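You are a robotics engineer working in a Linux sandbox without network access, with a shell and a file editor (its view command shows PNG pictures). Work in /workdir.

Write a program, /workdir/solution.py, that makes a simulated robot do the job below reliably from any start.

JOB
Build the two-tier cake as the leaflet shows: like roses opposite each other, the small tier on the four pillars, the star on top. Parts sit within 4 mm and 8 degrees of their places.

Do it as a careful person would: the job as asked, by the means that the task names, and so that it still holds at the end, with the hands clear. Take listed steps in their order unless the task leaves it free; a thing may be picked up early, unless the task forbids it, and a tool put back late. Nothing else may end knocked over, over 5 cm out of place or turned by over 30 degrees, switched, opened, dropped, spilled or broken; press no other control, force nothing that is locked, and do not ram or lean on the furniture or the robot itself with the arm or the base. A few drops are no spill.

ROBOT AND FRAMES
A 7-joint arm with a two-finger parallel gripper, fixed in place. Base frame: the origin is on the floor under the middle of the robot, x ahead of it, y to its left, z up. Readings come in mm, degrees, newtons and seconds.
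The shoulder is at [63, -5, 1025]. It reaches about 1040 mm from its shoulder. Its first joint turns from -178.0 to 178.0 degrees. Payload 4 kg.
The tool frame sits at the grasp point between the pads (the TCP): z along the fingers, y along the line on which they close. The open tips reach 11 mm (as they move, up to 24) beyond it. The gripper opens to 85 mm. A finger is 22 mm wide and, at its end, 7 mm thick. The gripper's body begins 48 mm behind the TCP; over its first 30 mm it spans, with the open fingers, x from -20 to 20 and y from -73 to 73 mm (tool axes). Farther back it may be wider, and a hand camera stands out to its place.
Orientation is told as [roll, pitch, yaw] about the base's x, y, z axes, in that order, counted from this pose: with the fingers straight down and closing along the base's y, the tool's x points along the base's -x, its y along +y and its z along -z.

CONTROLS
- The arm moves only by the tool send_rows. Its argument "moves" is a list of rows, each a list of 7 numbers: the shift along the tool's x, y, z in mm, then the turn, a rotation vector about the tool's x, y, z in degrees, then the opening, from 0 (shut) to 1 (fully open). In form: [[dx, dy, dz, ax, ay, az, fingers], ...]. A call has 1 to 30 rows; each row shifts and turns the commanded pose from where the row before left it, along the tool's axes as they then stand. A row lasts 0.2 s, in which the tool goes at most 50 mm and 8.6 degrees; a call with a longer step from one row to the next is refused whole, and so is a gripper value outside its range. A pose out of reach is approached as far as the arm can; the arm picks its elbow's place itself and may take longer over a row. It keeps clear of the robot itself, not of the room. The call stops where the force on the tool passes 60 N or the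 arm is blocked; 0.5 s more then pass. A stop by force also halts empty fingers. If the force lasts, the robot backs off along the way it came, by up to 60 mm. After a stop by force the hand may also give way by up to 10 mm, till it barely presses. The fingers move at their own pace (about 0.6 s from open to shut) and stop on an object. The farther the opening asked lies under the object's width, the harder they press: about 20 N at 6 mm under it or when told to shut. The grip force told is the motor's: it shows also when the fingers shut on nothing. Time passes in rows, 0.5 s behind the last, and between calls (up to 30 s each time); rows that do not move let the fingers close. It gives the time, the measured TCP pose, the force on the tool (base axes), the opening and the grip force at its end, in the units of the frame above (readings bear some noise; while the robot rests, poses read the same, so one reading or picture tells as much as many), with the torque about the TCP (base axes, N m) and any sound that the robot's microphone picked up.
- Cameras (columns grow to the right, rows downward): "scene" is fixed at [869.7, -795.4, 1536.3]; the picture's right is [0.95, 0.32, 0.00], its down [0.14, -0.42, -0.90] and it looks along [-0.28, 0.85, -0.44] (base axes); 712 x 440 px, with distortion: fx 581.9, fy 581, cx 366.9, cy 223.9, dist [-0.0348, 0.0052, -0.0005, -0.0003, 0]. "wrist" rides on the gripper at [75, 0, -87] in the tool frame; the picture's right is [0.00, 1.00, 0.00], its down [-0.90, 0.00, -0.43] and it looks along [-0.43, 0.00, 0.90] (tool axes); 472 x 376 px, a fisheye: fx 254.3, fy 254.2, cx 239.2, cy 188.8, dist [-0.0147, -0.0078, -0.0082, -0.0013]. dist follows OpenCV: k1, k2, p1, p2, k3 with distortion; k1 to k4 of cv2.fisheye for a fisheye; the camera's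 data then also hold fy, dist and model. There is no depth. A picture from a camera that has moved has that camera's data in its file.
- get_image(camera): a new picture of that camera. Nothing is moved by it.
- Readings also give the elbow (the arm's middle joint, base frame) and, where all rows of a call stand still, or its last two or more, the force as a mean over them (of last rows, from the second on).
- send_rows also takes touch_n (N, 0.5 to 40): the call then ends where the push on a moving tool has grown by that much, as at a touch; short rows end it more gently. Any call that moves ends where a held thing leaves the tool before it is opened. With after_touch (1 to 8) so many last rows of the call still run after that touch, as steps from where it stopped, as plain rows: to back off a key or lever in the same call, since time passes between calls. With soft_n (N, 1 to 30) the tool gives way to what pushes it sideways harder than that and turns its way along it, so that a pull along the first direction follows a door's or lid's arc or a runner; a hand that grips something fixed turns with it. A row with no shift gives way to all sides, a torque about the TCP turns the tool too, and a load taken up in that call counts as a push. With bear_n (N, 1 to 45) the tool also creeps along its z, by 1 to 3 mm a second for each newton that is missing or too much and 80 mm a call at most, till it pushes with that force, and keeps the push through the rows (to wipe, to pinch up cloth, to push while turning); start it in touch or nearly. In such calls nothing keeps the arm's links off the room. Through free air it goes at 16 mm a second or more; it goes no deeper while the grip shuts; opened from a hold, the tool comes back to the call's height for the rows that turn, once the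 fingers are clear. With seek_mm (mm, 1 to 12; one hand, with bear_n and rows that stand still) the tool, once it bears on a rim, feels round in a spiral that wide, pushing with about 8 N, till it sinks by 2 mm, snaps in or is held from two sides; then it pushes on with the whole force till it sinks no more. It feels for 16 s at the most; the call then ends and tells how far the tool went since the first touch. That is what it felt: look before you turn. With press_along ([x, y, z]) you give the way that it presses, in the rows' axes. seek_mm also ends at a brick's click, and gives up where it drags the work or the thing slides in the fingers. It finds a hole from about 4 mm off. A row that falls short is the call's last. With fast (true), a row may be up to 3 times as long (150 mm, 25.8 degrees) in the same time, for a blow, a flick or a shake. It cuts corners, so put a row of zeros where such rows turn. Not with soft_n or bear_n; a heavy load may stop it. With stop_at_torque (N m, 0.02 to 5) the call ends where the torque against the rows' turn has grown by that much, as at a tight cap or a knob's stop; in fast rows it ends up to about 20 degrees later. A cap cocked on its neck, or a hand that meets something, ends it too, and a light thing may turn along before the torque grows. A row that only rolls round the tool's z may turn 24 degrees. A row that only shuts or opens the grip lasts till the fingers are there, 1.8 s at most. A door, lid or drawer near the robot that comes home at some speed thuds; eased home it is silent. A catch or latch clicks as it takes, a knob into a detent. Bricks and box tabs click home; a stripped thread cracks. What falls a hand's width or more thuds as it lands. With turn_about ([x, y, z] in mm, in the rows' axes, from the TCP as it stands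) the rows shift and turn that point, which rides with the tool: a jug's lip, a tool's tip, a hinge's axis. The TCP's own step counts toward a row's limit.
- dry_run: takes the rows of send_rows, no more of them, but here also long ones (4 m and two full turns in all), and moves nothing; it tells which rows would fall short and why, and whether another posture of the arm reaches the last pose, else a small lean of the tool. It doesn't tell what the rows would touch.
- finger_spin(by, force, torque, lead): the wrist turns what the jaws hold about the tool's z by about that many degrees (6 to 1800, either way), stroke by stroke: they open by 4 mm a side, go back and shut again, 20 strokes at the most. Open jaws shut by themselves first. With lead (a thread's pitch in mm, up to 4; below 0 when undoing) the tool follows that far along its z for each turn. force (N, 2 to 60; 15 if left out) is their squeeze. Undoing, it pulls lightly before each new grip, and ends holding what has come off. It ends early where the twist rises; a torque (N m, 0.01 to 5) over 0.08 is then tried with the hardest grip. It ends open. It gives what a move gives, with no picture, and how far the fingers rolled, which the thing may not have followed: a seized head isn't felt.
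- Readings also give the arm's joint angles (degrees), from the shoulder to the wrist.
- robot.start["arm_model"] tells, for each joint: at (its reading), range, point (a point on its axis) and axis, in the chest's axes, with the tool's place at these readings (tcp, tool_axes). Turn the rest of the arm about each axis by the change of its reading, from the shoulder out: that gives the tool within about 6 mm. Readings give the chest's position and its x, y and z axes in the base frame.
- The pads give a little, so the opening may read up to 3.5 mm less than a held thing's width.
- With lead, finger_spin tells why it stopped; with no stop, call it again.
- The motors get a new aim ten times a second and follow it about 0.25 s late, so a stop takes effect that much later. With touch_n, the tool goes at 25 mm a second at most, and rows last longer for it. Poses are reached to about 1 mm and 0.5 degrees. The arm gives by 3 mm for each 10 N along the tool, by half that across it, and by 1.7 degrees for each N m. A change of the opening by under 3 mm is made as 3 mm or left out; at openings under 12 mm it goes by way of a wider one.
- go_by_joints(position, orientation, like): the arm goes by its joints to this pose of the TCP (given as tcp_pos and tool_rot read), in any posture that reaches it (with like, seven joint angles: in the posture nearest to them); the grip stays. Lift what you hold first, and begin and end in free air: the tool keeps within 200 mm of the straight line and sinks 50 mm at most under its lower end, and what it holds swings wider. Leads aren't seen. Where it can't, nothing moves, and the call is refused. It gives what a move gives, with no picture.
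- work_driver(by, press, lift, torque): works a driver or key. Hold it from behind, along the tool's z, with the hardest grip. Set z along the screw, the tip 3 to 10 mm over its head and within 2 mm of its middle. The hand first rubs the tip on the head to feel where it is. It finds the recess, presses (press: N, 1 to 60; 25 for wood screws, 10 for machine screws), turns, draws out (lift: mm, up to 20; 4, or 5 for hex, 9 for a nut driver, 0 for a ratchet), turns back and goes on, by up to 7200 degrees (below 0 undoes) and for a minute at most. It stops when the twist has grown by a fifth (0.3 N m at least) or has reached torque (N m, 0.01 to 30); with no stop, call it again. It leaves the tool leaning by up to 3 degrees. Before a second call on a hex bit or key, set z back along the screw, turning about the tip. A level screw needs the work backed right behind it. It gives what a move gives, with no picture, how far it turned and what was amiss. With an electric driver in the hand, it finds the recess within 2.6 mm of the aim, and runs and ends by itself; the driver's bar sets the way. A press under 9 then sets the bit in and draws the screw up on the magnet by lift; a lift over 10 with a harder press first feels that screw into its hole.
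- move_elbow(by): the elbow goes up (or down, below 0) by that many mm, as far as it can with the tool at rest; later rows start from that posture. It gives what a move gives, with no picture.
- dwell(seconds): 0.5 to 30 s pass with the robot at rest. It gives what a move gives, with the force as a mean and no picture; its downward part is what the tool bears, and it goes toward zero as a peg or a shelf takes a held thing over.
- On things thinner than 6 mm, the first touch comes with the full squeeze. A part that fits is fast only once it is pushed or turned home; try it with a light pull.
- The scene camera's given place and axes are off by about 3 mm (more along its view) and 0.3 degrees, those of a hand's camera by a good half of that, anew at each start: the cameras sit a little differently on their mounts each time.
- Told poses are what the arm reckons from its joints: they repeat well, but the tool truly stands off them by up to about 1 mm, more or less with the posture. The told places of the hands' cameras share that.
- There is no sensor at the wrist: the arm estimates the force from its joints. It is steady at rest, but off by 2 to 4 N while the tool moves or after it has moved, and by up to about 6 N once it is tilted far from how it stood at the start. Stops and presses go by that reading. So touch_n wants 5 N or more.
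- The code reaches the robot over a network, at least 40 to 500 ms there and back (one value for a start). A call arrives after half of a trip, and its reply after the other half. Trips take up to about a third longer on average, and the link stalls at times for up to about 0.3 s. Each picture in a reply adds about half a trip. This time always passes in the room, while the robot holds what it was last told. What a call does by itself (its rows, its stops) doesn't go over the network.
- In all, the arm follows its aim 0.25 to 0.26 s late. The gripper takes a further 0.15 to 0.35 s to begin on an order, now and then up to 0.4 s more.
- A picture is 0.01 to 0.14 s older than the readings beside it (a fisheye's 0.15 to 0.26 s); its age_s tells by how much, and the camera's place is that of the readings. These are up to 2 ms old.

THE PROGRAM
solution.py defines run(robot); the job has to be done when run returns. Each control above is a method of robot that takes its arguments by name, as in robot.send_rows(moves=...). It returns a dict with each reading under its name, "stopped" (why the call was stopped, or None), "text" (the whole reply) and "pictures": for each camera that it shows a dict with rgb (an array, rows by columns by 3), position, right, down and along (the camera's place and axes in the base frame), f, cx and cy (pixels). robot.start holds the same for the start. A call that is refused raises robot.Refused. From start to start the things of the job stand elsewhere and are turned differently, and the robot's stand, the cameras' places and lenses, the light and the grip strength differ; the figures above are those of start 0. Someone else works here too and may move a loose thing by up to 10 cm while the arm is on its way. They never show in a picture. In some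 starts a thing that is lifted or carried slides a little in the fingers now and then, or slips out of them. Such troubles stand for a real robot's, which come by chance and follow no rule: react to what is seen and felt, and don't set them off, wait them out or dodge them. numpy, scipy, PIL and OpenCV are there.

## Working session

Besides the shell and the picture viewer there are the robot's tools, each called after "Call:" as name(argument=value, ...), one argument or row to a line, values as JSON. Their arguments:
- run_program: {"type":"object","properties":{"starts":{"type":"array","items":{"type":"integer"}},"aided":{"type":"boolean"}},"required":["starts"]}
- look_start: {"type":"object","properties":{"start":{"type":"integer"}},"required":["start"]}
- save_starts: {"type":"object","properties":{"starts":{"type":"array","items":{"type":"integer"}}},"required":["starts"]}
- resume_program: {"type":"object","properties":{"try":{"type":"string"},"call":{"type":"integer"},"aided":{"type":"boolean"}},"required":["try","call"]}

Start 0 reads:
time_s: 0.0
tcp_pos: [340.9, 158.4, 1192.9]
tool_rot: [0.2, 0.1, 0.1]
ft_force: [0.0, 0.0, 0.0]
ft_torque: [0.0, 0.0, 0.0]
grip_width: 85.0
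grip_force: 0.2
joint angles: [29.3, 1.8, 0.4, 77.8, -0.3, 100.4, 151.1]
elbow: [74.1, 2.1, 1445.0]
chest position: [0.1, -0.1, 1024.7]
chest axes: [[1.0, -0.0002, 0.0], [0.0002, 1.0, 0.0], [0.0, 0.0, 1.0]]
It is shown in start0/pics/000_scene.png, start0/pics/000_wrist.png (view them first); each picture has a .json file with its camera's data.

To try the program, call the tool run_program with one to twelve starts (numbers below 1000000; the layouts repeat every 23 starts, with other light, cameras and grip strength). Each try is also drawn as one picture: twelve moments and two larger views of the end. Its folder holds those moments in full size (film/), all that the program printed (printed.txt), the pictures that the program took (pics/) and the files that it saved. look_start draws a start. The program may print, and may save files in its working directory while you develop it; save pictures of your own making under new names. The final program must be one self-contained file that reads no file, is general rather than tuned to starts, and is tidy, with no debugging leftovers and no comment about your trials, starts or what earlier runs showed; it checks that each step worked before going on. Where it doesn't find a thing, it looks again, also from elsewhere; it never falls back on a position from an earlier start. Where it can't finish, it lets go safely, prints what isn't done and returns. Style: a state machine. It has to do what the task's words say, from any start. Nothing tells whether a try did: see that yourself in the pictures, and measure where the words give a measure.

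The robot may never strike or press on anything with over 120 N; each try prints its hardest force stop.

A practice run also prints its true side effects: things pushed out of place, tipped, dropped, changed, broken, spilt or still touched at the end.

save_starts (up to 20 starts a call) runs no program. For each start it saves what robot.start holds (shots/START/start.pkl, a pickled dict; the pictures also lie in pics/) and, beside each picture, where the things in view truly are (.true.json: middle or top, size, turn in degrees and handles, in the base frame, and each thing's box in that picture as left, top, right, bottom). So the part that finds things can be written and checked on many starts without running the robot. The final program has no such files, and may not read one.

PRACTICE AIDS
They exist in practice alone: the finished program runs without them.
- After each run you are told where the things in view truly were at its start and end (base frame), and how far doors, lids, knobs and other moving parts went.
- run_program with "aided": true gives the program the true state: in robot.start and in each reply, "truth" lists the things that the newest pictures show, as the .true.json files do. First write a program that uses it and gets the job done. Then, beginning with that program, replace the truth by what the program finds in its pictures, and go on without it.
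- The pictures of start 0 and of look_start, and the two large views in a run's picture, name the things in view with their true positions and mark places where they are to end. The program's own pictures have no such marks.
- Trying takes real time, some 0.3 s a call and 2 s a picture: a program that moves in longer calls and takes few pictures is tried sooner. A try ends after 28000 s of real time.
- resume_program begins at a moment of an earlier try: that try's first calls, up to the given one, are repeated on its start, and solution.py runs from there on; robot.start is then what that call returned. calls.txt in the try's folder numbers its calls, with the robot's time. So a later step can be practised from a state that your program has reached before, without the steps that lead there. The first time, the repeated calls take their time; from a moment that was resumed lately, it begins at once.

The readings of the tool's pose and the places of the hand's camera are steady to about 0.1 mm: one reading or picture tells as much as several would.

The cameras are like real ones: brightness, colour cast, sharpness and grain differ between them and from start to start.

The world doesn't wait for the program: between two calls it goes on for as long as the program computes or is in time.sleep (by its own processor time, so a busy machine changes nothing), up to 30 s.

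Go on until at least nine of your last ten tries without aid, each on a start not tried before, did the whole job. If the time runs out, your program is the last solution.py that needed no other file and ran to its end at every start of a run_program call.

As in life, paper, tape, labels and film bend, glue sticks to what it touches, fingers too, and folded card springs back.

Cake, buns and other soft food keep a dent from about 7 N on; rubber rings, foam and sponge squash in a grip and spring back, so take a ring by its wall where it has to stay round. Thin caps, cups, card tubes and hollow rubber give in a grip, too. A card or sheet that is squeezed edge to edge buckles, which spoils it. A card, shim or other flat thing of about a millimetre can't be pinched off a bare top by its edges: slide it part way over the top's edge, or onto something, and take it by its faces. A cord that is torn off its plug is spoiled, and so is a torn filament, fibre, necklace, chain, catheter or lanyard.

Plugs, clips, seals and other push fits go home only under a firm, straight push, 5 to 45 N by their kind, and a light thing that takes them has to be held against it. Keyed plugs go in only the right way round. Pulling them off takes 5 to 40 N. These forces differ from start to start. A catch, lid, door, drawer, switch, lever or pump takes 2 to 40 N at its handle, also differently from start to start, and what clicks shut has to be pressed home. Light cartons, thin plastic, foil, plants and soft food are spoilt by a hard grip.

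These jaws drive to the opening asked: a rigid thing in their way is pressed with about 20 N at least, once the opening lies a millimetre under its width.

```bash
cd /workdir; ls -laR . | head -50; cat start0/pics/*.json; nproc; free -g; python3 -c "import cv2, numpy, scipy; print(cv2.__version__, numpy.__version__, scipy.__version__)"
```

```text
.:
total 16
drwxr-xr-x  4 agent agent 4096 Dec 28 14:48 .
drwxr-xr-x 22 root  root  4096 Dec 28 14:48 ..
drwxr-xr-x  2 agent agent 4096 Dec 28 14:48 pics
drwxr-xr-x  3 agent agent 4096 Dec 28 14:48 start0

./pics:
total 8
drwxr-xr-x 2 agent agent 4096 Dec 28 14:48 .
drwxr-xr-x 4 agent agent 4096 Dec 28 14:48 ..

./start0:
total 12
drwxr-xr-x 3 agent agent 4096 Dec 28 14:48 .
drwxr-xr-x 4 agent agent 4096 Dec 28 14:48 ..
drwxr-xr-x 2 agent agent 4096 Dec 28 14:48 pics

./start0/pics:
total 800
drwxr-xr-x 2 agent agent   4096 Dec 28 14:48 .
drwxr-xr-x 3 agent agent   4096 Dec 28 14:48 ..
-rw-r--r-- 1 agent agent    276 Jan  1  1970 000_scene.json
-rw-r--r-- 1 agent agent 515115 Jan  1  1970 000_scene.png
-rw-r--r-- 1 agent agent    271 Jan  1  1970 000_wrist.json
-rw-r--r-- 1 agent agent 282844 Jan  1  1970 000_wrist.png
{"position": [869.7, -795.4, 1536.3], "right": [0.9489, 0.3157, 0.0], "down": [0.1384, -0.4161, -0.8987], "along": [-0.2837, 0.8528, -0.4385], "f": 581.9, "cx": 366.9, "cy": 223.9, "fy": 581.0, "dist": [-0.0348, 0.0052, -0.0005, -0.0003, 0], "model": "radial", "age_s": 0.101}{"position": [265.9, 158.0, 1280.1], "right": [-0.0005, 1.0, 0.0047], "down": [0.903, -0.0015, 0.4296], "along": [0.4296, 0.0045, -0.903], "f": 254.3, "cx": 239.2, "cy": 188.8, "fy": 254.2, "dist": [-0.0147, -0.0078, -0.0082, -0.0013], "model": "fisheye", "age_s": 0.232}2
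               total        used        free      shared  buff/cache   available
Mem:               3           0           3           0           0           3
Swap:              0           0           0
4.12.0 2.3.5 1.16.1
```

View /workdir/start0/pics/000_scene.png

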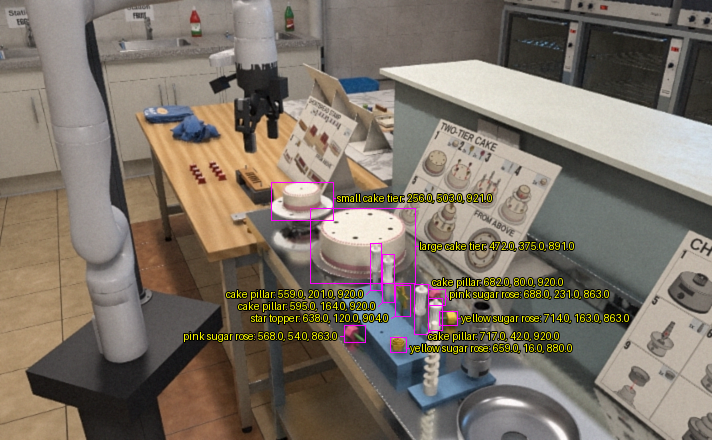

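View /workdir/start0/pics/000_wrist.png

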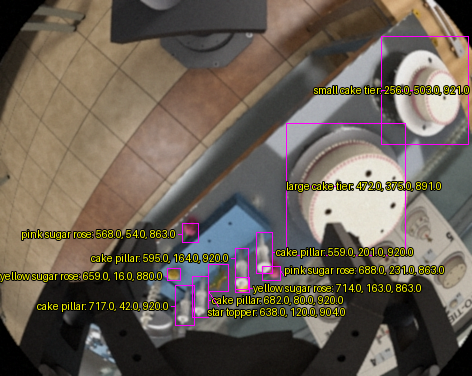

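Call:
save_starts(
  starts=[0,1,2,3,4,5,6,7,8,9,10,11],
)

```text
shots/0: start.pkl, pics/000_scene.true.json, pics/000_wrist.true.json
shots/1: start.pkl, pics/000_scene.true.json, pics/000_wrist.true.json
shots/2: start.pkl, pics/000_scene.true.json, pics/000_wrist.true.json
shots/3: start.pkl, pics/000_scene.true.json, pics/000_wrist.true.json
shots/4: start.pkl, pics/000_scene.true.json, pics/000_wrist.true.json
shots/5: start.pkl, pics/000_scene.true.json, pics/000_wrist.true.json
shots/6: start.pkl, pics/000_scene.true.json, pics/000_wrist.true.json
shots/7: start.pkl, pics/000_scene.true.json, pics/000_wrist.true.json
shots/8: start.pkl, pics/000_scene.true.json, pics/000_wrist.true.json
shots/9: start.pkl, pics/000_scene.true.json, pics/000_wrist.true.json
shots/10: start.pkl, pics/000_scene.true.json, pics/000_wrist.true.json
shots/11: start.pkl, pics/000_scene.true.json, pics/000_wrist.true.json
```

Call:
look_start(
  start=1,
)

```text
time_s: 0.0
tcp_pos: [339.0, 162.8, 1160.5]
tool_rot: [0.1, -0.1, 0.0]
ft_force: [0.0, 0.0, 0.0]
ft_torque: [0.0, 0.0, 0.0]
grip_width: 85.1
grip_force: 0.0
joint angles: [19.4, 1.6, -11.0, 84.0, 0.3, 94.3, 149.6]
elbow: [71.9, -2.1, 1445.0]
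chest position: [-0.1, 0.0, 1024.7]
chest axes: [[1.0, 0.0, 0.0], [0.0, 1.0, 0.0], [0.0, 0.0, 1.0]]
pictures: runs/002_start1/pics/000_scene.png, runs/002_start1/pics/000_wrist.png
```

```bash
cd /workdir; ls -R shots/0; cat shots/0/pics/000_scene.true.json; echo; cat shots/0/pics/000_wrist.true.json; python3 -c "
import pickle
s=pickle.load(open('shots/0/start.pkl','rb'))
for k,v in s.items():
    if k=='pictures':
        for c,p in v.items(): print(c,{a:(b if a!='rgb' else b.shape) for a,b in p.items()})
    else: print(k,':',v)
"
```

```text
shots/0:
pics
start.pkl

shots/0/pics:
000_scene.json
000_scene.png
000_scene.true.json
000_wrist.json
000_wrist.png
000_wrist.true.json
{"time_s": 0.0, "things": [{"name": "large cake tier", "centre": [472.0, 375.0, 891.0], "size": [250.0, 250.0, 82.0], "yaw": -41.0, "tilt": 0, "foot_top_z": [850.0, 932.0], "box": [310, 208, 415, 283]}, {"name": "small cake tier", "centre": [256.0, 503.0, 921.0], "size": [164.0, 164.0, 52.0], "yaw": -45.0, "tilt": 0, "foot_top_z": [895.0, 947.0], "box": [271, 182, 333, 220]}, {"name": "cake pillar", "centre": [559.0, 201.0, 920.0], "size": [22.0, 22.0, 130.0], "yaw": -45.0, "tilt": 0, "foot_top_z": [855.0, 985.0], "box": [370, 243, 381, 290]}, {"name": "pink sugar rose", "centre": [568.0, 54.0, 863.0], "size": [26.0, 26.0, 49.0], "yaw": -121.0, "tilt": 90, "foot_top_z": [850.0, 876.0], "box": [344, 325, 365, 342]}, {"name": "cake pillar", "centre": [595.0, 164.0, 920.0], "size": [22.0, 22.0, 130.0], "yaw": -45.0, "tilt": 0, "foot_top_z": [855.0, 985.0], "box": [382, 254, 394, 302]}, {"name": "pink sugar rose", "centre": [688.0, 231.0, 863.0], "size": [26.0, 26.0, 49.0], "yaw": -135.0, "tilt": 90, "foot_top_z": [850.0, 876.0], "box": [428, 289, 445, 305]}, {"name": "cake pillar", "centre": [682.0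, 80.0, 920.0], "size": [22.0, 22.0, 130.0], "yaw": -45.0, "tilt": 1, "foot_top_z": [855.0, 985.0], "box": [414, 284, 428, 334]}, {"name": "yellow sugar rose", "centre": [714.0, 163.0, 863.0], "size": [26.0, 26.0, 49.0], "yaw": 116.0, "tilt": 90, "foot_top_z": [850.0, 876.0], "box": [439, 311, 457, 325]}, {"name": "cake pillar", "centre": [717.0, 42.0, 920.0], "size": [22.0, 22.0, 130.0], "yaw": -45.0, "tilt": 0, "foot_top_z": [855.0, 985.0], "box": [428, 298, 442, 330]}, {"name": "yellow sugar rose", "centre": [659.0, 16.0, 880.0], "size": [26.0, 26.0, 49.0], "yaw": -45.0, "tilt": 2, "foot_top_z": [855.0, 905.0], "box": [390, 337, 406, 352]}, {"name": "star topper", "centre": [638.0, 120.0, 904.0], "size": [49.0, 6.0, 98.0], "yaw": -45.0, "tilt": 2, "foot_top_z": [854.0, 954.0], "box": [395, 285, 410, 316]}]}
{"time_s": 0.0, "things": [{"name": "large cake tier", "centre": [472.0, 375.0, 891.0], "size": [250.0, 250.0, 82.0], "yaw": -41.0, "tilt": 0, "foot_top_z": [850.0, 932.0], "box": [286, 123, 405, 255]}, {"name": "small cake tier", "centre": [256.0, 503.0, 921.0], "size": [164.0, 164.0, 52.0], "yaw": -45.0, "tilt": 0, "foot_top_z": [895.0, 947.0], "box": [381, 36, 468, 144]}, {"name": "cake pillar", "centre": [559.0, 201.0, 920.0], "size": [22.0, 22.0, 130.0], "yaw": -45.0, "tilt": 0, "foot_top_z": [855.0, 985.0], "box": [256, 232, 272, 273]}, {"name": "pink sugar rose", "centre": [568.0, 54.0, 863.0], "size": [26.0, 26.0, 49.0], "yaw": -121.0, "tilt": 90, "foot_top_z": [850.0, 876.0], "box": [182, 223, 198, 242]}, {"name": "cake pillar", "centre": [595.0, 164.0, 920.0], "size": [22.0, 22.0, 130.0], "yaw": -45.0, "tilt": 0, "foot_top_z": [855.0, 985.0], "box": [235, 248, 248, 289]}, {"name": "pink sugar rose", "centre": [688.0, 231.0, 863.0], "size": [26.0, 26.0, 49.0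], "yaw": -135.0, "tilt": 90, "foot_top_z": [850.0, 876.0], "box": [262, 266, 280, 280]}, {"name": "cake pillar", "centre": [682.0, 80.0, 920.0], "size": [22.0, 22.0, 130.0], "yaw": -45.0, "tilt": 1, "foot_top_z": [855.0, 985.0], "box": [192, 276, 208, 317]}, {"name": "yellow sugar rose", "centre": [714.0, 163.0, 863.0], "size": [26.0, 26.0, 49.0], "yaw": 116.0, "tilt": 90, "foot_top_z": [850.0, 876.0], "box": [235, 277, 249, 292]}, {"name": "cake pillar", "centre": [717.0, 42.0, 920.0], "size": [22.0, 22.0, 130.0], "yaw": -45.0, "tilt": 0, "foot_top_z": [855.0, 985.0], "box": [175, 285, 194, 325]}, {"name": "yellow sugar rose", "centre": [659.0, 16.0, 880.0], "size": [26.0, 26.0, 49.0], "yaw": -45.0, "tilt": 2, "foot_top_z": [855.0, 905.0], "box": [167, 268, 180, 280]}, {"name": "star topper", "centre": [638.0, 120.0, 904.0], "size": [49.0, 6.0, 98.0], "yaw": -45.0, "tilt": 2, "foot_top_z": [854.0, 954.0], "box": [208, 264, 228, 291]}]}stopped : None
text : time_s: 0.0
tcp_pos: [340.9, 158.4, 1192.9]
tool_rot: [0.2, 0.1, 0.1]
ft_force: [0.0, 0.0, 0.0]
ft_torque: [0.0, 0.0, 0.0]
grip_width: 85.0
grip_force: 0.2
joint angles: [29.3, 1.8, 0.4, 77.8, -0.3, 100.4, 151.1]
elbow: [74.1, 2.1, 1445.0]
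chest position: [0.1, -0.1, 1024.7]
chest axes: [[1.0, -0.0002, 0.0], [0.0002, 1.0, 0.0], [0.0, 0.0, 1.0]]
time_s : 0.0
tcp_pos : [340.9, 158.4, 1192.9]
tool_rot : [0.2, 0.1, 0.1]
ft_force : [0.0, 0.0, 0.0]
ft_torque : [0.0, 0.0, 0.0]
grip_width : 85.0
grip_force : 0.2
joint angles : [29.3, 1.8, 0.4, 77.8, -0.3, 100.4, 151.1]
elbow : [74.1, 2.1, 1445.0]
chest position : [0.1, -0.1, 1024.7]
chest axes : [[1.0, -0.0002, 0.0], [0.0002, 1.0, 0.0], [0.0, 0.0, 1.0]]
scene {'position': array([ 869.7, -795.4, 1536.3]), 'right': array([0.9489, 0.3157, 0.    ]), 'down': array([ 0.1384, -0.4161, -0.8987]), 'along': array([-0.2837,  0.8528, -0.4385]), 'f': 581.9, 'cx': 366.9, 'cy': 223.9, 'fy': 581.0, 'dist': array([-0.0348,  0.0052, -0.0005, -0.0003,  0.    ]), 'model': 'radial', 'age_s': 0.101, 'rgb': (440, 712, 3)}
wrist {'position': array([ 265.9,  158. , 1280.1]), 'right': array([-5.0e-04,  1.0e+00,  4.7e-03]), 'down': array([ 0.903 , -0.0015,  0.4296]), 'along': array([ 0.4296,  0.0045, -0.903 ]), 'f': 254.3, 'cx': 239.2, 'cy': 188.8, 'fy': 254.2, 'dist': array([-0.0147, -0.0078, -0.0082, -0.0013]), 'model': 'fisheye', 'age_s': 0.232, 'rgb': (376, 472, 3)}
arm_model : {'at': [29.34, 1.76, 0.39, 77.77, -0.26, 100.4, 151.07], 'range': [[-175.0, 175.0], [-126.0, 126.0], [-175.0, 175.0], [2.0, 145.0], [-175.0, 175.0], [-117.0, 117.0], [-175.0, 175.0]], 'point': [[60.0, 0.0, -128.4], [62.6, -4.7, 0.0], [71.4, -7.1, 210.3], [73.9, 1.7, 420.6], [250.2, 106.5, 458.4], [341.3, 157.0, 477.7], [341.0, 157.9, 310.2]], 'axis': [[0.0, 0.0, 1.0], [-0.49, 0.8717, 0.0], [-0.0268, -0.0151, -0.9995], [-0.4841, 0.875, -0.0002], [-0.8605, -0.476, -0.1817], [-0.4848, 0.8746, 0.0043], [0.001, -0.0043, 1.0]], 'slides': [False, False, False, False, False, False, False], 'tcp': [340.9, 158.5, 168.2], 'tool_axes':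 [[-1.0, -0.0012, 0.001], [-0.0012, 1.0, 0.0043], [-0.001, 0.0043, -1.0]]}
```

View /workdir/runs/002_start1/pics/000_scene.png

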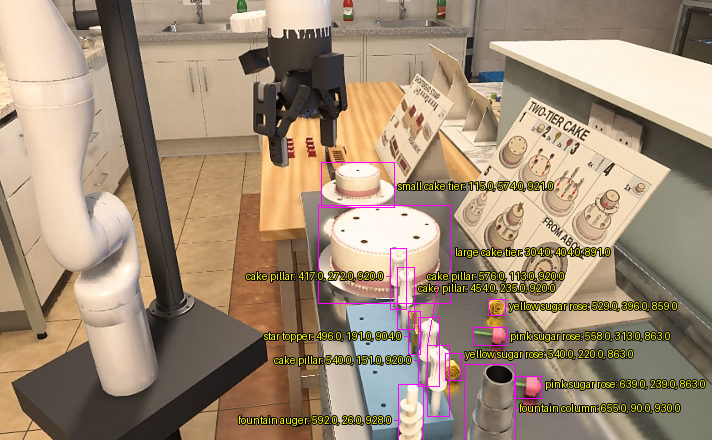

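View /workdir/runs/002_start1/pics/000_wrist.png

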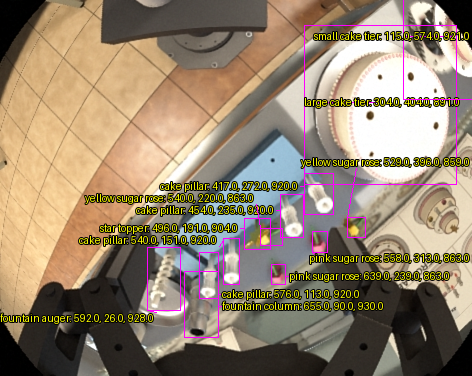

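Call:
save_starts(
  starts=[12,13,14,15,16,17,18,19,20,21,22],
)

```text
shots/12: start.pkl, pics/000_scene.true.json, pics/000_wrist.true.json
shots/13: start.pkl, pics/000_scene.true.json, pics/000_wrist.true.json
shots/14: start.pkl, pics/000_scene.true.json, pics/000_wrist.true.json
shots/15: start.pkl, pics/000_scene.true.json, pics/000_wrist.true.json
shots/16: start.pkl, pics/000_scene.true.json, pics/000_wrist.true.json
shots/17: start.pkl, pics/000_scene.true.json, pics/000_wrist.true.json
shots/18: start.pkl, pics/000_scene.true.json, pics/000_wrist.true.json
shots/19: start.pkl, pics/000_scene.true.json, pics/000_wrist.true.json
shots/20: start.pkl, pics/000_scene.true.json, pics/000_wrist.true.json
shots/21: start.pkl, pics/000_scene.true.json, pics/000_wrist.true.json
shots/22: start.pkl, pics/000_scene.true.json, pics/000_wrist.true.json
```

```bash
cd /workdir; mkdir -p v; cat > tools_view.py <<'E'
import pickle, cv2, numpy as np, json
def load(s): return pickle.load(open(f'/workdir/shots/{s}/start.pkl','rb'))
def truth(s):
    a=json.load(open(f'/workdir/shots/{s}/pics/000_scene.true.json'))['things']
    b=json.load(open(f'/workdir/shots/{s}/pics/000_wrist.true.json'))['things']
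    out=list(a)
    for t in b:
        if not any(t['name']==u['name'] and t['centre']==u['centre'] for u in out): out.append(t)
    return out
E
python3 -c "
from tools_view import *
s=load(1)
im=s['pictures']['scene']['rgb'][...,::-1]
cv2.imwrite('v/a.png',cv2.resize(im[80:440,280:700],None,fx=3.2,fy=3.2,interpolation=cv2.INTER_CUBIC))
im=s['pictures']['wrist']['rgb'][...,::-1]
cv2.imwrite('v/b.png',cv2.resize(im,None,fx=3,fy=3,interpolation=cv2.INTER_CUBIC))
"
```

```text
(no output)
```

View /workdir/v/a.png

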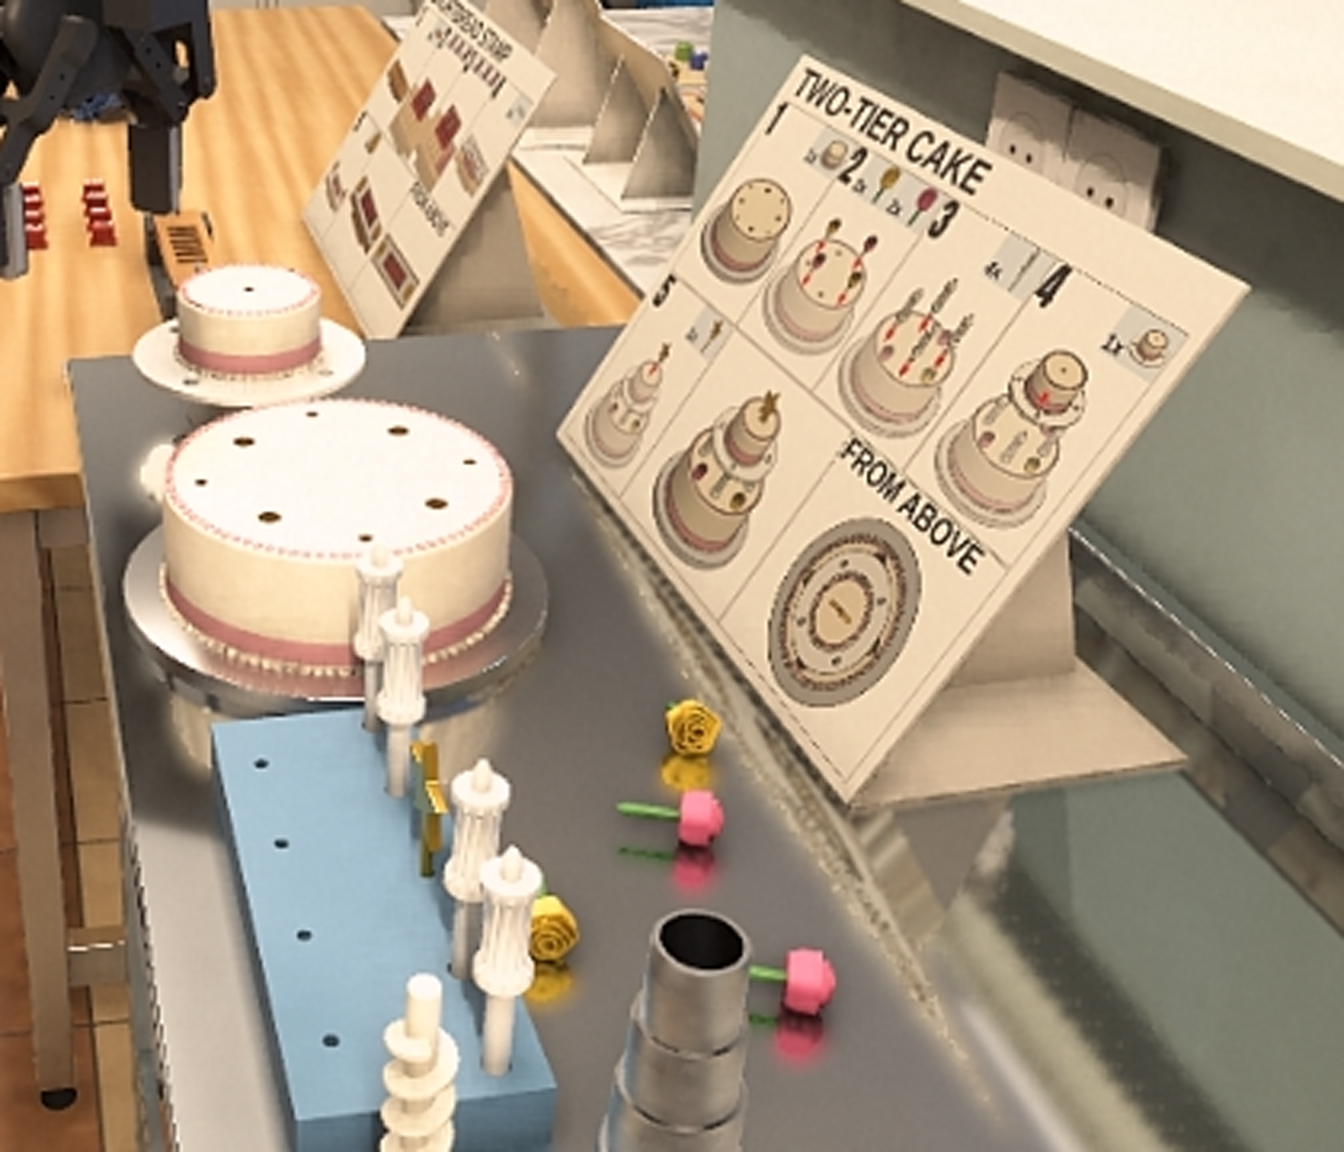

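View /workdir/v/b.png

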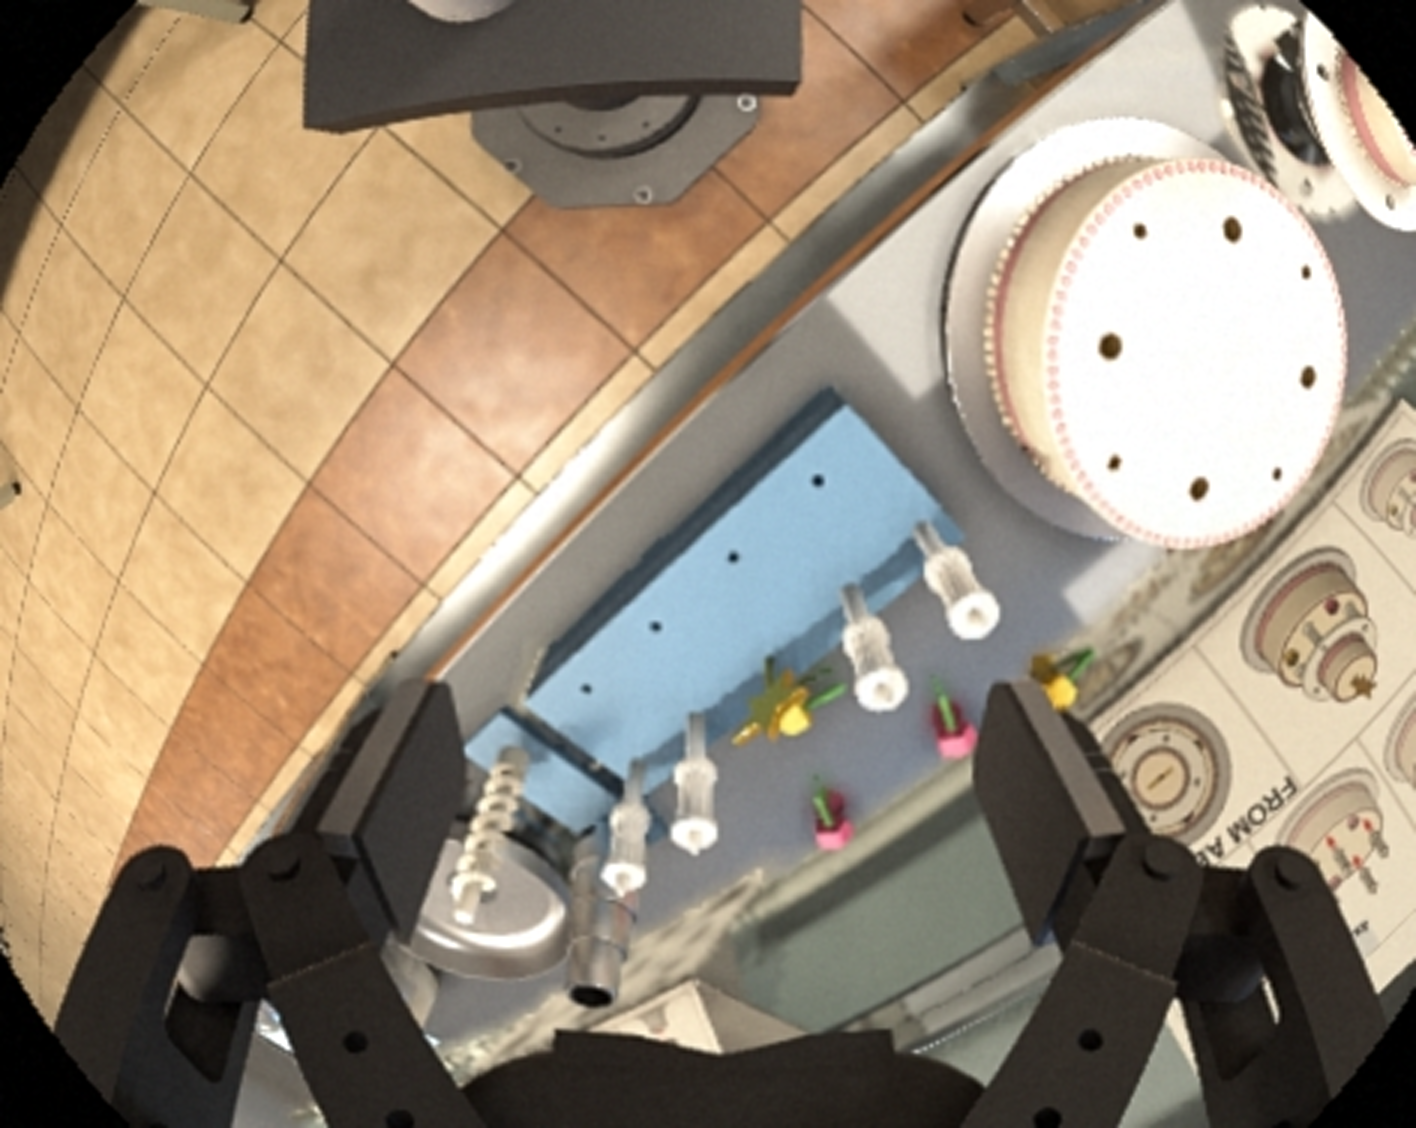

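```bash
cd /workdir; python3 -c "
from tools_view import *
for k in range(4):
    ims=[]
    for s in range(6*k,6*k+6):
        if s>22: ims.append(np.zeros((440,712,3),np.uint8)); continue
        im=load(s)['pictures']['scene']['rgb'][...,::-1].copy()
        im=cv2.resize(im,(712,440))
        cv2.putText(im,str(s),(10,30),0,1,(0,255,0),2)
        ims.append(im)
    cv2.imwrite(f'v/m{k}.png',np.vstack([np.hstack(ims[i:i+2]) for i in (0,2,4)]))
for s in range(23):
    st=load(s)
    print('==',s,st['tcp_pos'],st['tool_rot'],st['pictures']['scene']['position'],st['pictures']['scene']['rgb'].shape,st['pictures']['wrist']['rgb'].shape, st['pictures']['wrist']['f'],st['chest position'])
    print('   '+'; '.join('%s %s y%d t%d'%(t['name'].replace('cake ','').replace('sugar ',''),[int(c) for c in t['centre']],t['yaw'],t['tilt']) for t in truth(s)))
"
```

```text
== 0 [340.9, 158.4, 1192.9] [0.2, 0.1, 0.1] [ 869.7 -795.4 1536.3] (440, 712, 3) (376, 472, 3) 254.3 [0.1, -0.1, 1024.7]
   large tier [472, 375, 891] y-41 t0; small tier [256, 503, 921] y-45 t0; pillar [559, 201, 920] y-45 t0; pink rose [568, 54, 863] y-121 t90; pillar [595, 164, 920] y-45 t0; pink rose [688, 231, 863] y-135 t90; pillar [682, 80, 920] y-45 t1; yellow rose [714, 163, 863] y116 t90; pillar [717, 42, 920] y-45 t0; yellow rose [659, 16, 880] y-45 t2; star topper [638, 120, 904] y-45 t2
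== 1 [339.0, 162.8, 1160.5] [0.1, -0.1, 0.0] [ 789.5 -326.9 1389.2] (440, 712, 3) (376, 472, 3) 254.3 [-0.1, 0.0, 1024.7]
   large tier [304, 404, 891] y135 t0; small tier [115, 574, 921] y-45 t0; pillar [417, 272, 920] y-45 t0; pink rose [639, 239, 863] y112 t90; pillar [454, 235, 920] y-45 t0; pink rose [558, 313, 863] y113 t90; pillar [540, 151, 920] y-45 t1; yellow rose [540, 220, 863] y34 t90; pillar [576, 113, 920] y-45 t0; yellow rose [529, 396, 859] y45 t72; star topper [496, 191, 904] y-45 t2; fountain auger [592, 26, 928] y-45 t0; fountain column [655, 90, 930] y-45 t0
== 2 [146.3, 346.3, 1163.0] [0.1, -0.1, -0.1] [ 895.4 -335.5 1380. ] (440, 712, 3) (376, 472, 3) 254.3 [0.2, 0.1, 1024.8]
   large tier [392, 418, 891] y-50 t0; small tier [185, 574, 921] y-45 t0; pillar [488, 271, 920] y-45 t0; pink rose [634, 315, 863] y-101 t90; pillar [525, 235, 920] y-45 t0; pink rose [759, 243, 863] y-104 t90; pillar [611, 151, 920] y-45 t1; yellow rose [564, 66, 863] y29 t90; pillar [646, 113, 920] y-45 t0; yellow rose [587, 361, 859] y-36 t71; star topper [567, 190, 904] y-45 t2
== 3 [375.4, 31.1, 1172.6] [0.1, 0.0, -0.1] [-878.4 1184.  1676.8] (440, 712, 3) (376, 472, 3) 254.3 [-0.2, -0.2, 1024.9]
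   large tier [329, 367, 891] y-49 t0; small tier [150, 539, 921] y-45 t0; pillar [453, 236, 920] y-45 t0; pink rose [565, -23, 863] y47 t90; pillar [489, 199, 920] y-45 t0; pink rose [510, 48, 859] y-128 t72; pillar [576, 115, 920] y-45 t1; yellow rose [563, 281, 863] y-161 t90; pillar [611, 78, 920] y-45 t0; yellow rose [641, 233, 863] y81 t90; star topper [532, 155, 904] y-45 t2; fountain auger [627, -9, 928] y-45 t0; fountain column [691, 54, 930] y-45 t0
== 4 [352.7, 300.1, 1152.1] [0.0, 0.0, 0.0] [ 830.9 -570.9 1319.6] (440, 712, 3) (376, 472, 3) 254.3 [-0.1, 0.1, 1024.8]
   large tier [459, 266, 891] y-47 t0; small tier [221, 397, 921] y-45 t0; pillar [523, 95, 920] y-45 t0; pink rose [737, 147, 863] y-26 t90; pillar [560, 58, 920] y-45 t0; pink rose [826, 87, 863] y122 t90; pillar [646, -26, 920] y-45 t1; yellow rose [604, 174, 863] y159 t90; pillar [682, -64, 920] y-45 t0; yellow rose [716, 8, 859] y-145 t72; star topper [602, 14, 904] y-45 t2; leaflet [634, 452, 983] y-48 t0
== 5 [193.7, 322.3, 1166.1] [0.1, 0.0, 0.0] [ 788.6 -447.7 1335.1] (440, 712, 3) (376, 472, 3) 254.3 [-0.2, 0.0, 1024.8]
   large tier [317, 351, 891] y-39 t0; small tier [115, 503, 921] y-45 t0; pillar [417, 201, 920] y-45 t0; pink rose [659, 127, 863] y-160 t90; pillar [454, 164, 920] y-45 t0; pink rose [457, 232, 863] y83 t90; pillar [540, 80, 920] y-45 t1; yellow rose [382, 88, 863] y-177 t90; pillar [576, 42, 920] y-45 t0; yellow rose [656, 230, 859] y173 t71; star topper [496, 120, 904] y-45 t2
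== 6 [375.3, -31.8, 1206.4] [0.0, -0.1, -0.1] [ 638.1 -912.5 1352.1] (440, 712, 3) (376, 472, 3) 254.3 [-0.1, 0.0, 1024.9]
   large tier [457, 378, 891] y-41 t0; small tier [256, 503, 921] y-45 t0; pillar [559, 201, 920] y-45 t0; pink rose [750, 178, 863] y-8 t90; pillar [595, 164, 920] y-45 t0; pink rose [654, 304, 863] y129 t90; pillar [682, 80, 920] y-45 t1; yellow rose [718, 249, 863] y-75 t90; pillar [717, 42, 920] y-45 t0; yellow rose [615, 241, 859] y-37 t71; star topper [638, 120, 904] y-45 t2
== 7 [358.0, 115.7, 1203.8] [0.0, 0.0, 0.0] [-260.8  690.5 1395.1] (440, 712, 3) (376, 472, 3) 254.3 [-0.0, -0.1, 1024.9]
   large tier [391, 284, 891] y-38 t0; small tier [185, 433, 921] y-45 t0; pillar [488, 130, 920] y-45 t0; pillar [525, 93, 920] y-45 t0; pink rose [615, -99, 863] y-31 t90; pillar [611, 9, 920] y-45 t1; yellow rose [741, 125, 863] y-66 t90; pillar [646, -28, 920] y-45 t0; yellow rose [596, 238, 859] y-26 t71; star topper [567, 49, 904] y-45 t2
== 8 [455.3, 66.1, 1099.4] [0.0, -0.1, -0.1] [ 394.9 -696.6 1255.9] (440, 712, 3) (376, 472, 3) 254.3 [0.0, 0.0, 1024.7]
   large tier [412, 223, 891] y-135 t0; small tier [221, 397, 921] y-45 t0; pillar [523, 95, 920] y-45 t0; pink rose [496, 37, 880] y-45 t2; pillar [560, 58, 920] y-45 t0; pink rose [654, -142, 864] y-90 t58; pillar [646, -26, 920] y-45 t1; yellow rose [589, 140, 863] y81 t90; pillar [682, -64, 920] y-45 t0; yellow rose [687, 92, 863] y43 t90; star topper [602, 14, 904] y-45 t2; fountain auger [699, -151, 928] y-45 t0; fountain column [762, -87, 930] y-45 t0; leaflet [678, 398, 983] y-49 t0
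== 9 [424.3, -142.1, 1134.1] [0.0, 0.0, 0.0] [ 994.6 -795.9 1292. ] (440, 712, 3) (376, 472, 3) 254.3 [0.1, 0.1, 1024.9]
   large tier [376, 343, 891] y-51 t0; small tier [150, 468, 921] y-45 t0; pillar [453, 165, 920] y-45 t0; pink rose [532, -60, 863] y-69 t90; pillar [489, 129, 920] y-45 t0; pink rose [612, 263, 863] y-56 t90; pillar [576, 45, 920] y-45 t1; yellow rose [531, 212, 863] y54 t90; pillar [611, 7, 920] y-45 t0; yellow rose [685, 76, 859] y-4 t71; star topper [532, 84, 904] y-45 t2; fountain auger [627, -80, 928] y-45 t0; fountain column [691, -16, 930] y-45 t0; fountain basin [774, -142, 868] y-45 t0
== 10 [387.0, 247.4, 1176.2] [-0.1, 0.1, -0.1] [ 737.8 -797.3 1390. ] (440, 712, 3) (376, 472, 3) 254.3 [-0.1, 0.2, 1024.8]
   large tier [343, 456, 891] y-44 t0; small tier [115, 574, 921] y-45 t0; pillar [417, 271, 920] y-45 t0; pink rose [531, 368, 863] y-31 t90; pillar [454, 235, 920] y-45 t0; pink rose [504, 256, 863] y99 t90; pillar [540, 151, 920] y-45 t1; yellow rose [658, 231, 863] y135 t90; pillar [576, 113, 920] y-45 t0; yellow rose [547, 7, 863] y-34 t90; star topper [496, 191, 904] y-45 t2; fountain auger [592, 26, 928] y-45 t0; fountain column [656, 90, 930] y-45 t0; leaflet [558, 591, 983] y-46 t0
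== 11 [365.6, 90.6, 1147.4] [0.0, -0.1, -0.1] [ 801.3 -443.2 1357.2] (440, 712, 3) (376, 472, 3) 254.3 [0.0, -0.0, 1024.7]
   large tier [285, 339, 891] y-43 t0; small tier [79, 468, 921] y-45 t0; pillar [382, 165, 920] y-45 t0; pink rose [508, -72, 874] y-15 t180; pillar [419, 129, 920] y-45 t0; pink rose [457, 255, 863] y60 t90; pillar [505, 45, 920] y-45 t1; yellow rose [440, 23, 880] y-45 t2; pillar [540, 7, 920] y-45 t0; yellow rose [531, 180, 863] y-3 t90; star topper [461, 84, 904] y-45 t2; fountain auger [556, -80, 928] y-45 t0; fountain column [620, -16, 930] y-45 t0
== 12 [366.2, 88.6, 1199.3] [0.5, 0.1, -0.2] [-329.3  508.  1361.2] (440, 712, 3) (376, 472, 3) 254.3 [0.0, -0.0, 1024.8]
   large tier [478, 390, 891] y-44 t0; small tier [256, 503, 921] y-45 t0; pillar [559, 201, 920] y-45 t0; pink rose [754, 288, 863] y144 t90; pillar [595, 164, 920] y-45 t0; pink rose [687, -28, 863] y114 t90; pillar [682, 80, 920] y-45 t1; yellow rose [616, 6, 863] y4 t90; pillar [717, 42, 920] y-45 t0; yellow rose [808, 230, 859] y110 t71; star topper [638, 120, 904] y-45 t2
== 13 [357.7, 117.7, 1222.2] [0.1, -0.1, -0.1] [ 462.3 -571.8 1302.1] (440, 712, 3) (376, 472, 3) 254.3 [-0.0, -0.0, 1024.9]
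   large tier [383, 329, 891] y142 t0; small tier [185, 503, 921] y-45 t0; pillar [488, 201, 920] y-45 t0; pink rose [634, 249, 863] y108 t90; pillar [525, 164, 920] y-45 t0; pink rose [549, 205, 863] y-109 t90; pillar [611, 80, 920] y-45 t1; yellow rose [459, 85, 863] y-146 t90; pillar [646, 42, 920] y-45 t0; yellow rose [588, 16, 880] y-45 t2; star topper [567, 120, 904] y-45 t2
== 14 [250.5, 280.6, 1155.9] [0.0, 0.0, 0.0] [ 538.  -607.8 1235.4] (440, 712, 3) (376, 472, 3) 254.3 [0.1, 0.0, 1024.8]
   large tier [342, 333, 891] y-48 t0; small tier [150, 468, 921] y-45 t0; pillar [453, 165, 920] y-45 t0; pink rose [620, 116, 863] y33 t90; pillar [489, 129, 920] y-45 t0; pink rose [517, 245, 863] y53 t90; pillar [576, 45, 920] y-45 t1; yellow rose [591, 252, 863] y-132 t90; pillar [611, 7, 920] y-45 t0; yellow rose [466, 6, 859] y32 t72; star topper [532, 85, 904] y-45 t2; leaflet [529, 524, 983] y-44 t0
== 15 [376.0, 1.4, 1153.9] [-0.1, 0.1, -0.1] [-477.7  437.6 1349.4] (440, 712, 3) (376, 472, 3) 254.3 [-0.1, -0.1, 1025.0]
   large tier [366, 335, 891] y-122 t0; small tier [150, 468, 921] y-45 t0; pillar [453, 165, 920] y-45 t0; pink rose [420, 57, 863] y46 t90; pillar [489, 129, 920] y-45 t0; pink rose [676, 86, 863] y127 t90; pillar [576, 45, 920] y-45 t1; yellow rose [638, 242, 863] y3 t90; pillar [611, 7, 920] y-45 t0; yellow rose [561, 206, 859] y154 t71; star topper [532, 84, 904] y-45 t2; fountain auger [627, -80, 928] y-45 t0; fountain column [691, -16, 930] y-45 t0
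== 16 [371.2, -61.6, 1205.6] [0.1, 0.0, -0.1] [-300.8  733.3 1243.2] (440, 712, 3) (376, 472, 3) 254.3 [0.2, 0.0, 1024.7]
   large tier [447, 332, 891] y-42 t0; small tier [221, 468, 921] y-45 t0; pillar [523, 165, 920] y-45 t0; pink rose [569, -29, 863] y-85 t90; pillar [560, 129, 920] y-45 t0; pink rose [812, 108, 863] y-3 t90; pillar [646, 45, 920] y-45 t1; yellow rose [611, 134, 863] y32 t90; pillar [682, 7, 920] y-45 t0; star topper [602, 84, 904] y-45 t2; fountain auger [698, -80, 928] y-45 t0
== 17 [144.0, 347.7, 1098.4] [0.0, 0.0, 0.0] [ 447.1 -460.4 1394.8] (440, 712, 3) (376, 472, 3) 254.3 [0.0, 0.1, 1024.7]
   large tier [381, 440, 891] y-50 t0; small tier [185, 574, 921] y-45 t0; pillar [488, 272, 920] y-45 t0; pink rose [504, 316, 863] y44 t90; pillar [525, 235, 920] y-45 t0; pink rose [670, 179, 863] y149 t90; pillar [611, 151, 920] y-45 t1; yellow rose [677, 363, 863] y172 t90; pillar [646, 113, 920] y-45 t0; yellow rose [606, 254, 859] y87 t72; star topper [567, 191, 904] y-45 t2
== 18 [472.8, -57.3, 1098.3] [0.0, 0.0, 0.0] [-731.1  402.9 1485.9] (440, 712, 3) (376, 472, 3) 254.3 [0.2, -0.1, 1024.8]
   large tier [426, 338, 891] y-44 t0; small tier [221, 468, 921] y-45 t0; pillar [523, 165, 920] y-45 t0; pink rose [704, 184, 863] y124 t90; pillar [560, 129, 920] y-45 t0; pink rose [617, 208, 863] y0 t90; pillar [646, 45, 920] y-45 t1; yellow rose [757, 133, 863] y112 t90; pillar [682, 7, 920] y-45 t0; yellow rose [683, 84, 859] y174 t71; star topper [602, 84, 904] y-45 t2; fountain auger [698, -80, 928] y-45 t0; fountain column [762, -16, 930] y-45 t0; fountain basin [845, -142, 868] y-45 t0
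== 19 [370.2, 69.0, 1153.6] [0.0, 0.0, -0.1] [ 870.2 -870.  1262.1] (440, 712, 3) (376, 472, 3) 254.3 [-0.2, 0.0, 1025.0]
   large tier [316, 309, 891] y138 t0; small tier [115, 433, 921] y-45 t0; pillar [417, 130, 920] y-45 t0; pink rose [450, 186, 863] y-139 t90; pillar [454, 93, 920] y-45 t0; pink rose [552, 90, 863] y-65 t90; pillar [540, 9, 920] y-45 t1; yellow rose [678, 89, 863] y-175 t90; pillar [576, -28, 920] y-45 t0; yellow rose [498, 249, 859] y96 t71; star topper [496, 49, 904] y-45 t2; fountain auger [592, -115, 928] y-45 t0; fountain column [655, -52, 930] y-45 t0
== 20 [303.5, 223.0, 1199.5] [0.0, 0.0, 0.0] [ 617.  -492.9 1410.9] (440, 712, 3) (376, 472, 3) 254.3 [0.1, -0.1, 1024.9]
   large tier [324, 388, 891] y-42 t0; small tier [115, 503, 921] y-45 t0; pillar [417, 201, 920] y-45 t0; pink rose [627, 193, 863] y147 t90; pillar [454, 164, 920] y-45 t0; pink rose [507, 324, 863] y154 t90; pillar [540, 80, 920] y-45 t1; yellow rose [416, 58, 863] y-152 t90; pillar [576, 42, 920] y-45 t0; yellow rose [465, 240, 859] y-38 t71; star topper [496, 120, 904] y-45 t2
== 21 [313.1, 330.1, 1098.1] [0.0, 0.0, 0.0] [ 818.  -902.3 1317.8] (440, 712, 3) (376, 472, 3) 254.3 [-0.1, -0.1, 1024.9]
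   large tier [482, 386, 891] y-48 t0; small tier [256, 503, 921] y-45 t0; pillar [559, 201, 920] y-45 t0; pink rose [723, 199, 863] y-155 t90; pillar [595, 164, 920] y-45 t0; pink rose [635, 256, 863] y140 t90; pillar [682, 80, 920] y-45 t1; yellow rose [866, 156, 863] y-10 t90; pillar [717, 42, 920] y-45 t0; yellow rose [724, 124, 859] y47 t71; star topper [638, 120, 904] y-45 t2
== 22 [205.6, 314.8, 1119.7] [0.1, 0.0, -0.2] [ 717.7 -521.9 1337.5] (440, 712, 3) (376, 472, 3) 254.3 [0.2, -0.1, 1025.0]
   large tier [464, 359, 891] y-58 t0; small tier [256, 503, 921] y-45 t0; pillar [559, 201, 920] y-45 t0; pink rose [704, 191, 863] y176 t90; pillar [595, 164, 920] y-45 t0; pink rose [668, 289, 863] y-142 t90; pillar [682, 80, 920] y-45 t1; yellow rose [583, 28, 863] y-66 t90; pillar [717, 42, 920] y-45 t0; yellow rose [635, -15, 859] y-94 t72; star topper [638, 120, 904] y-45 t2
```

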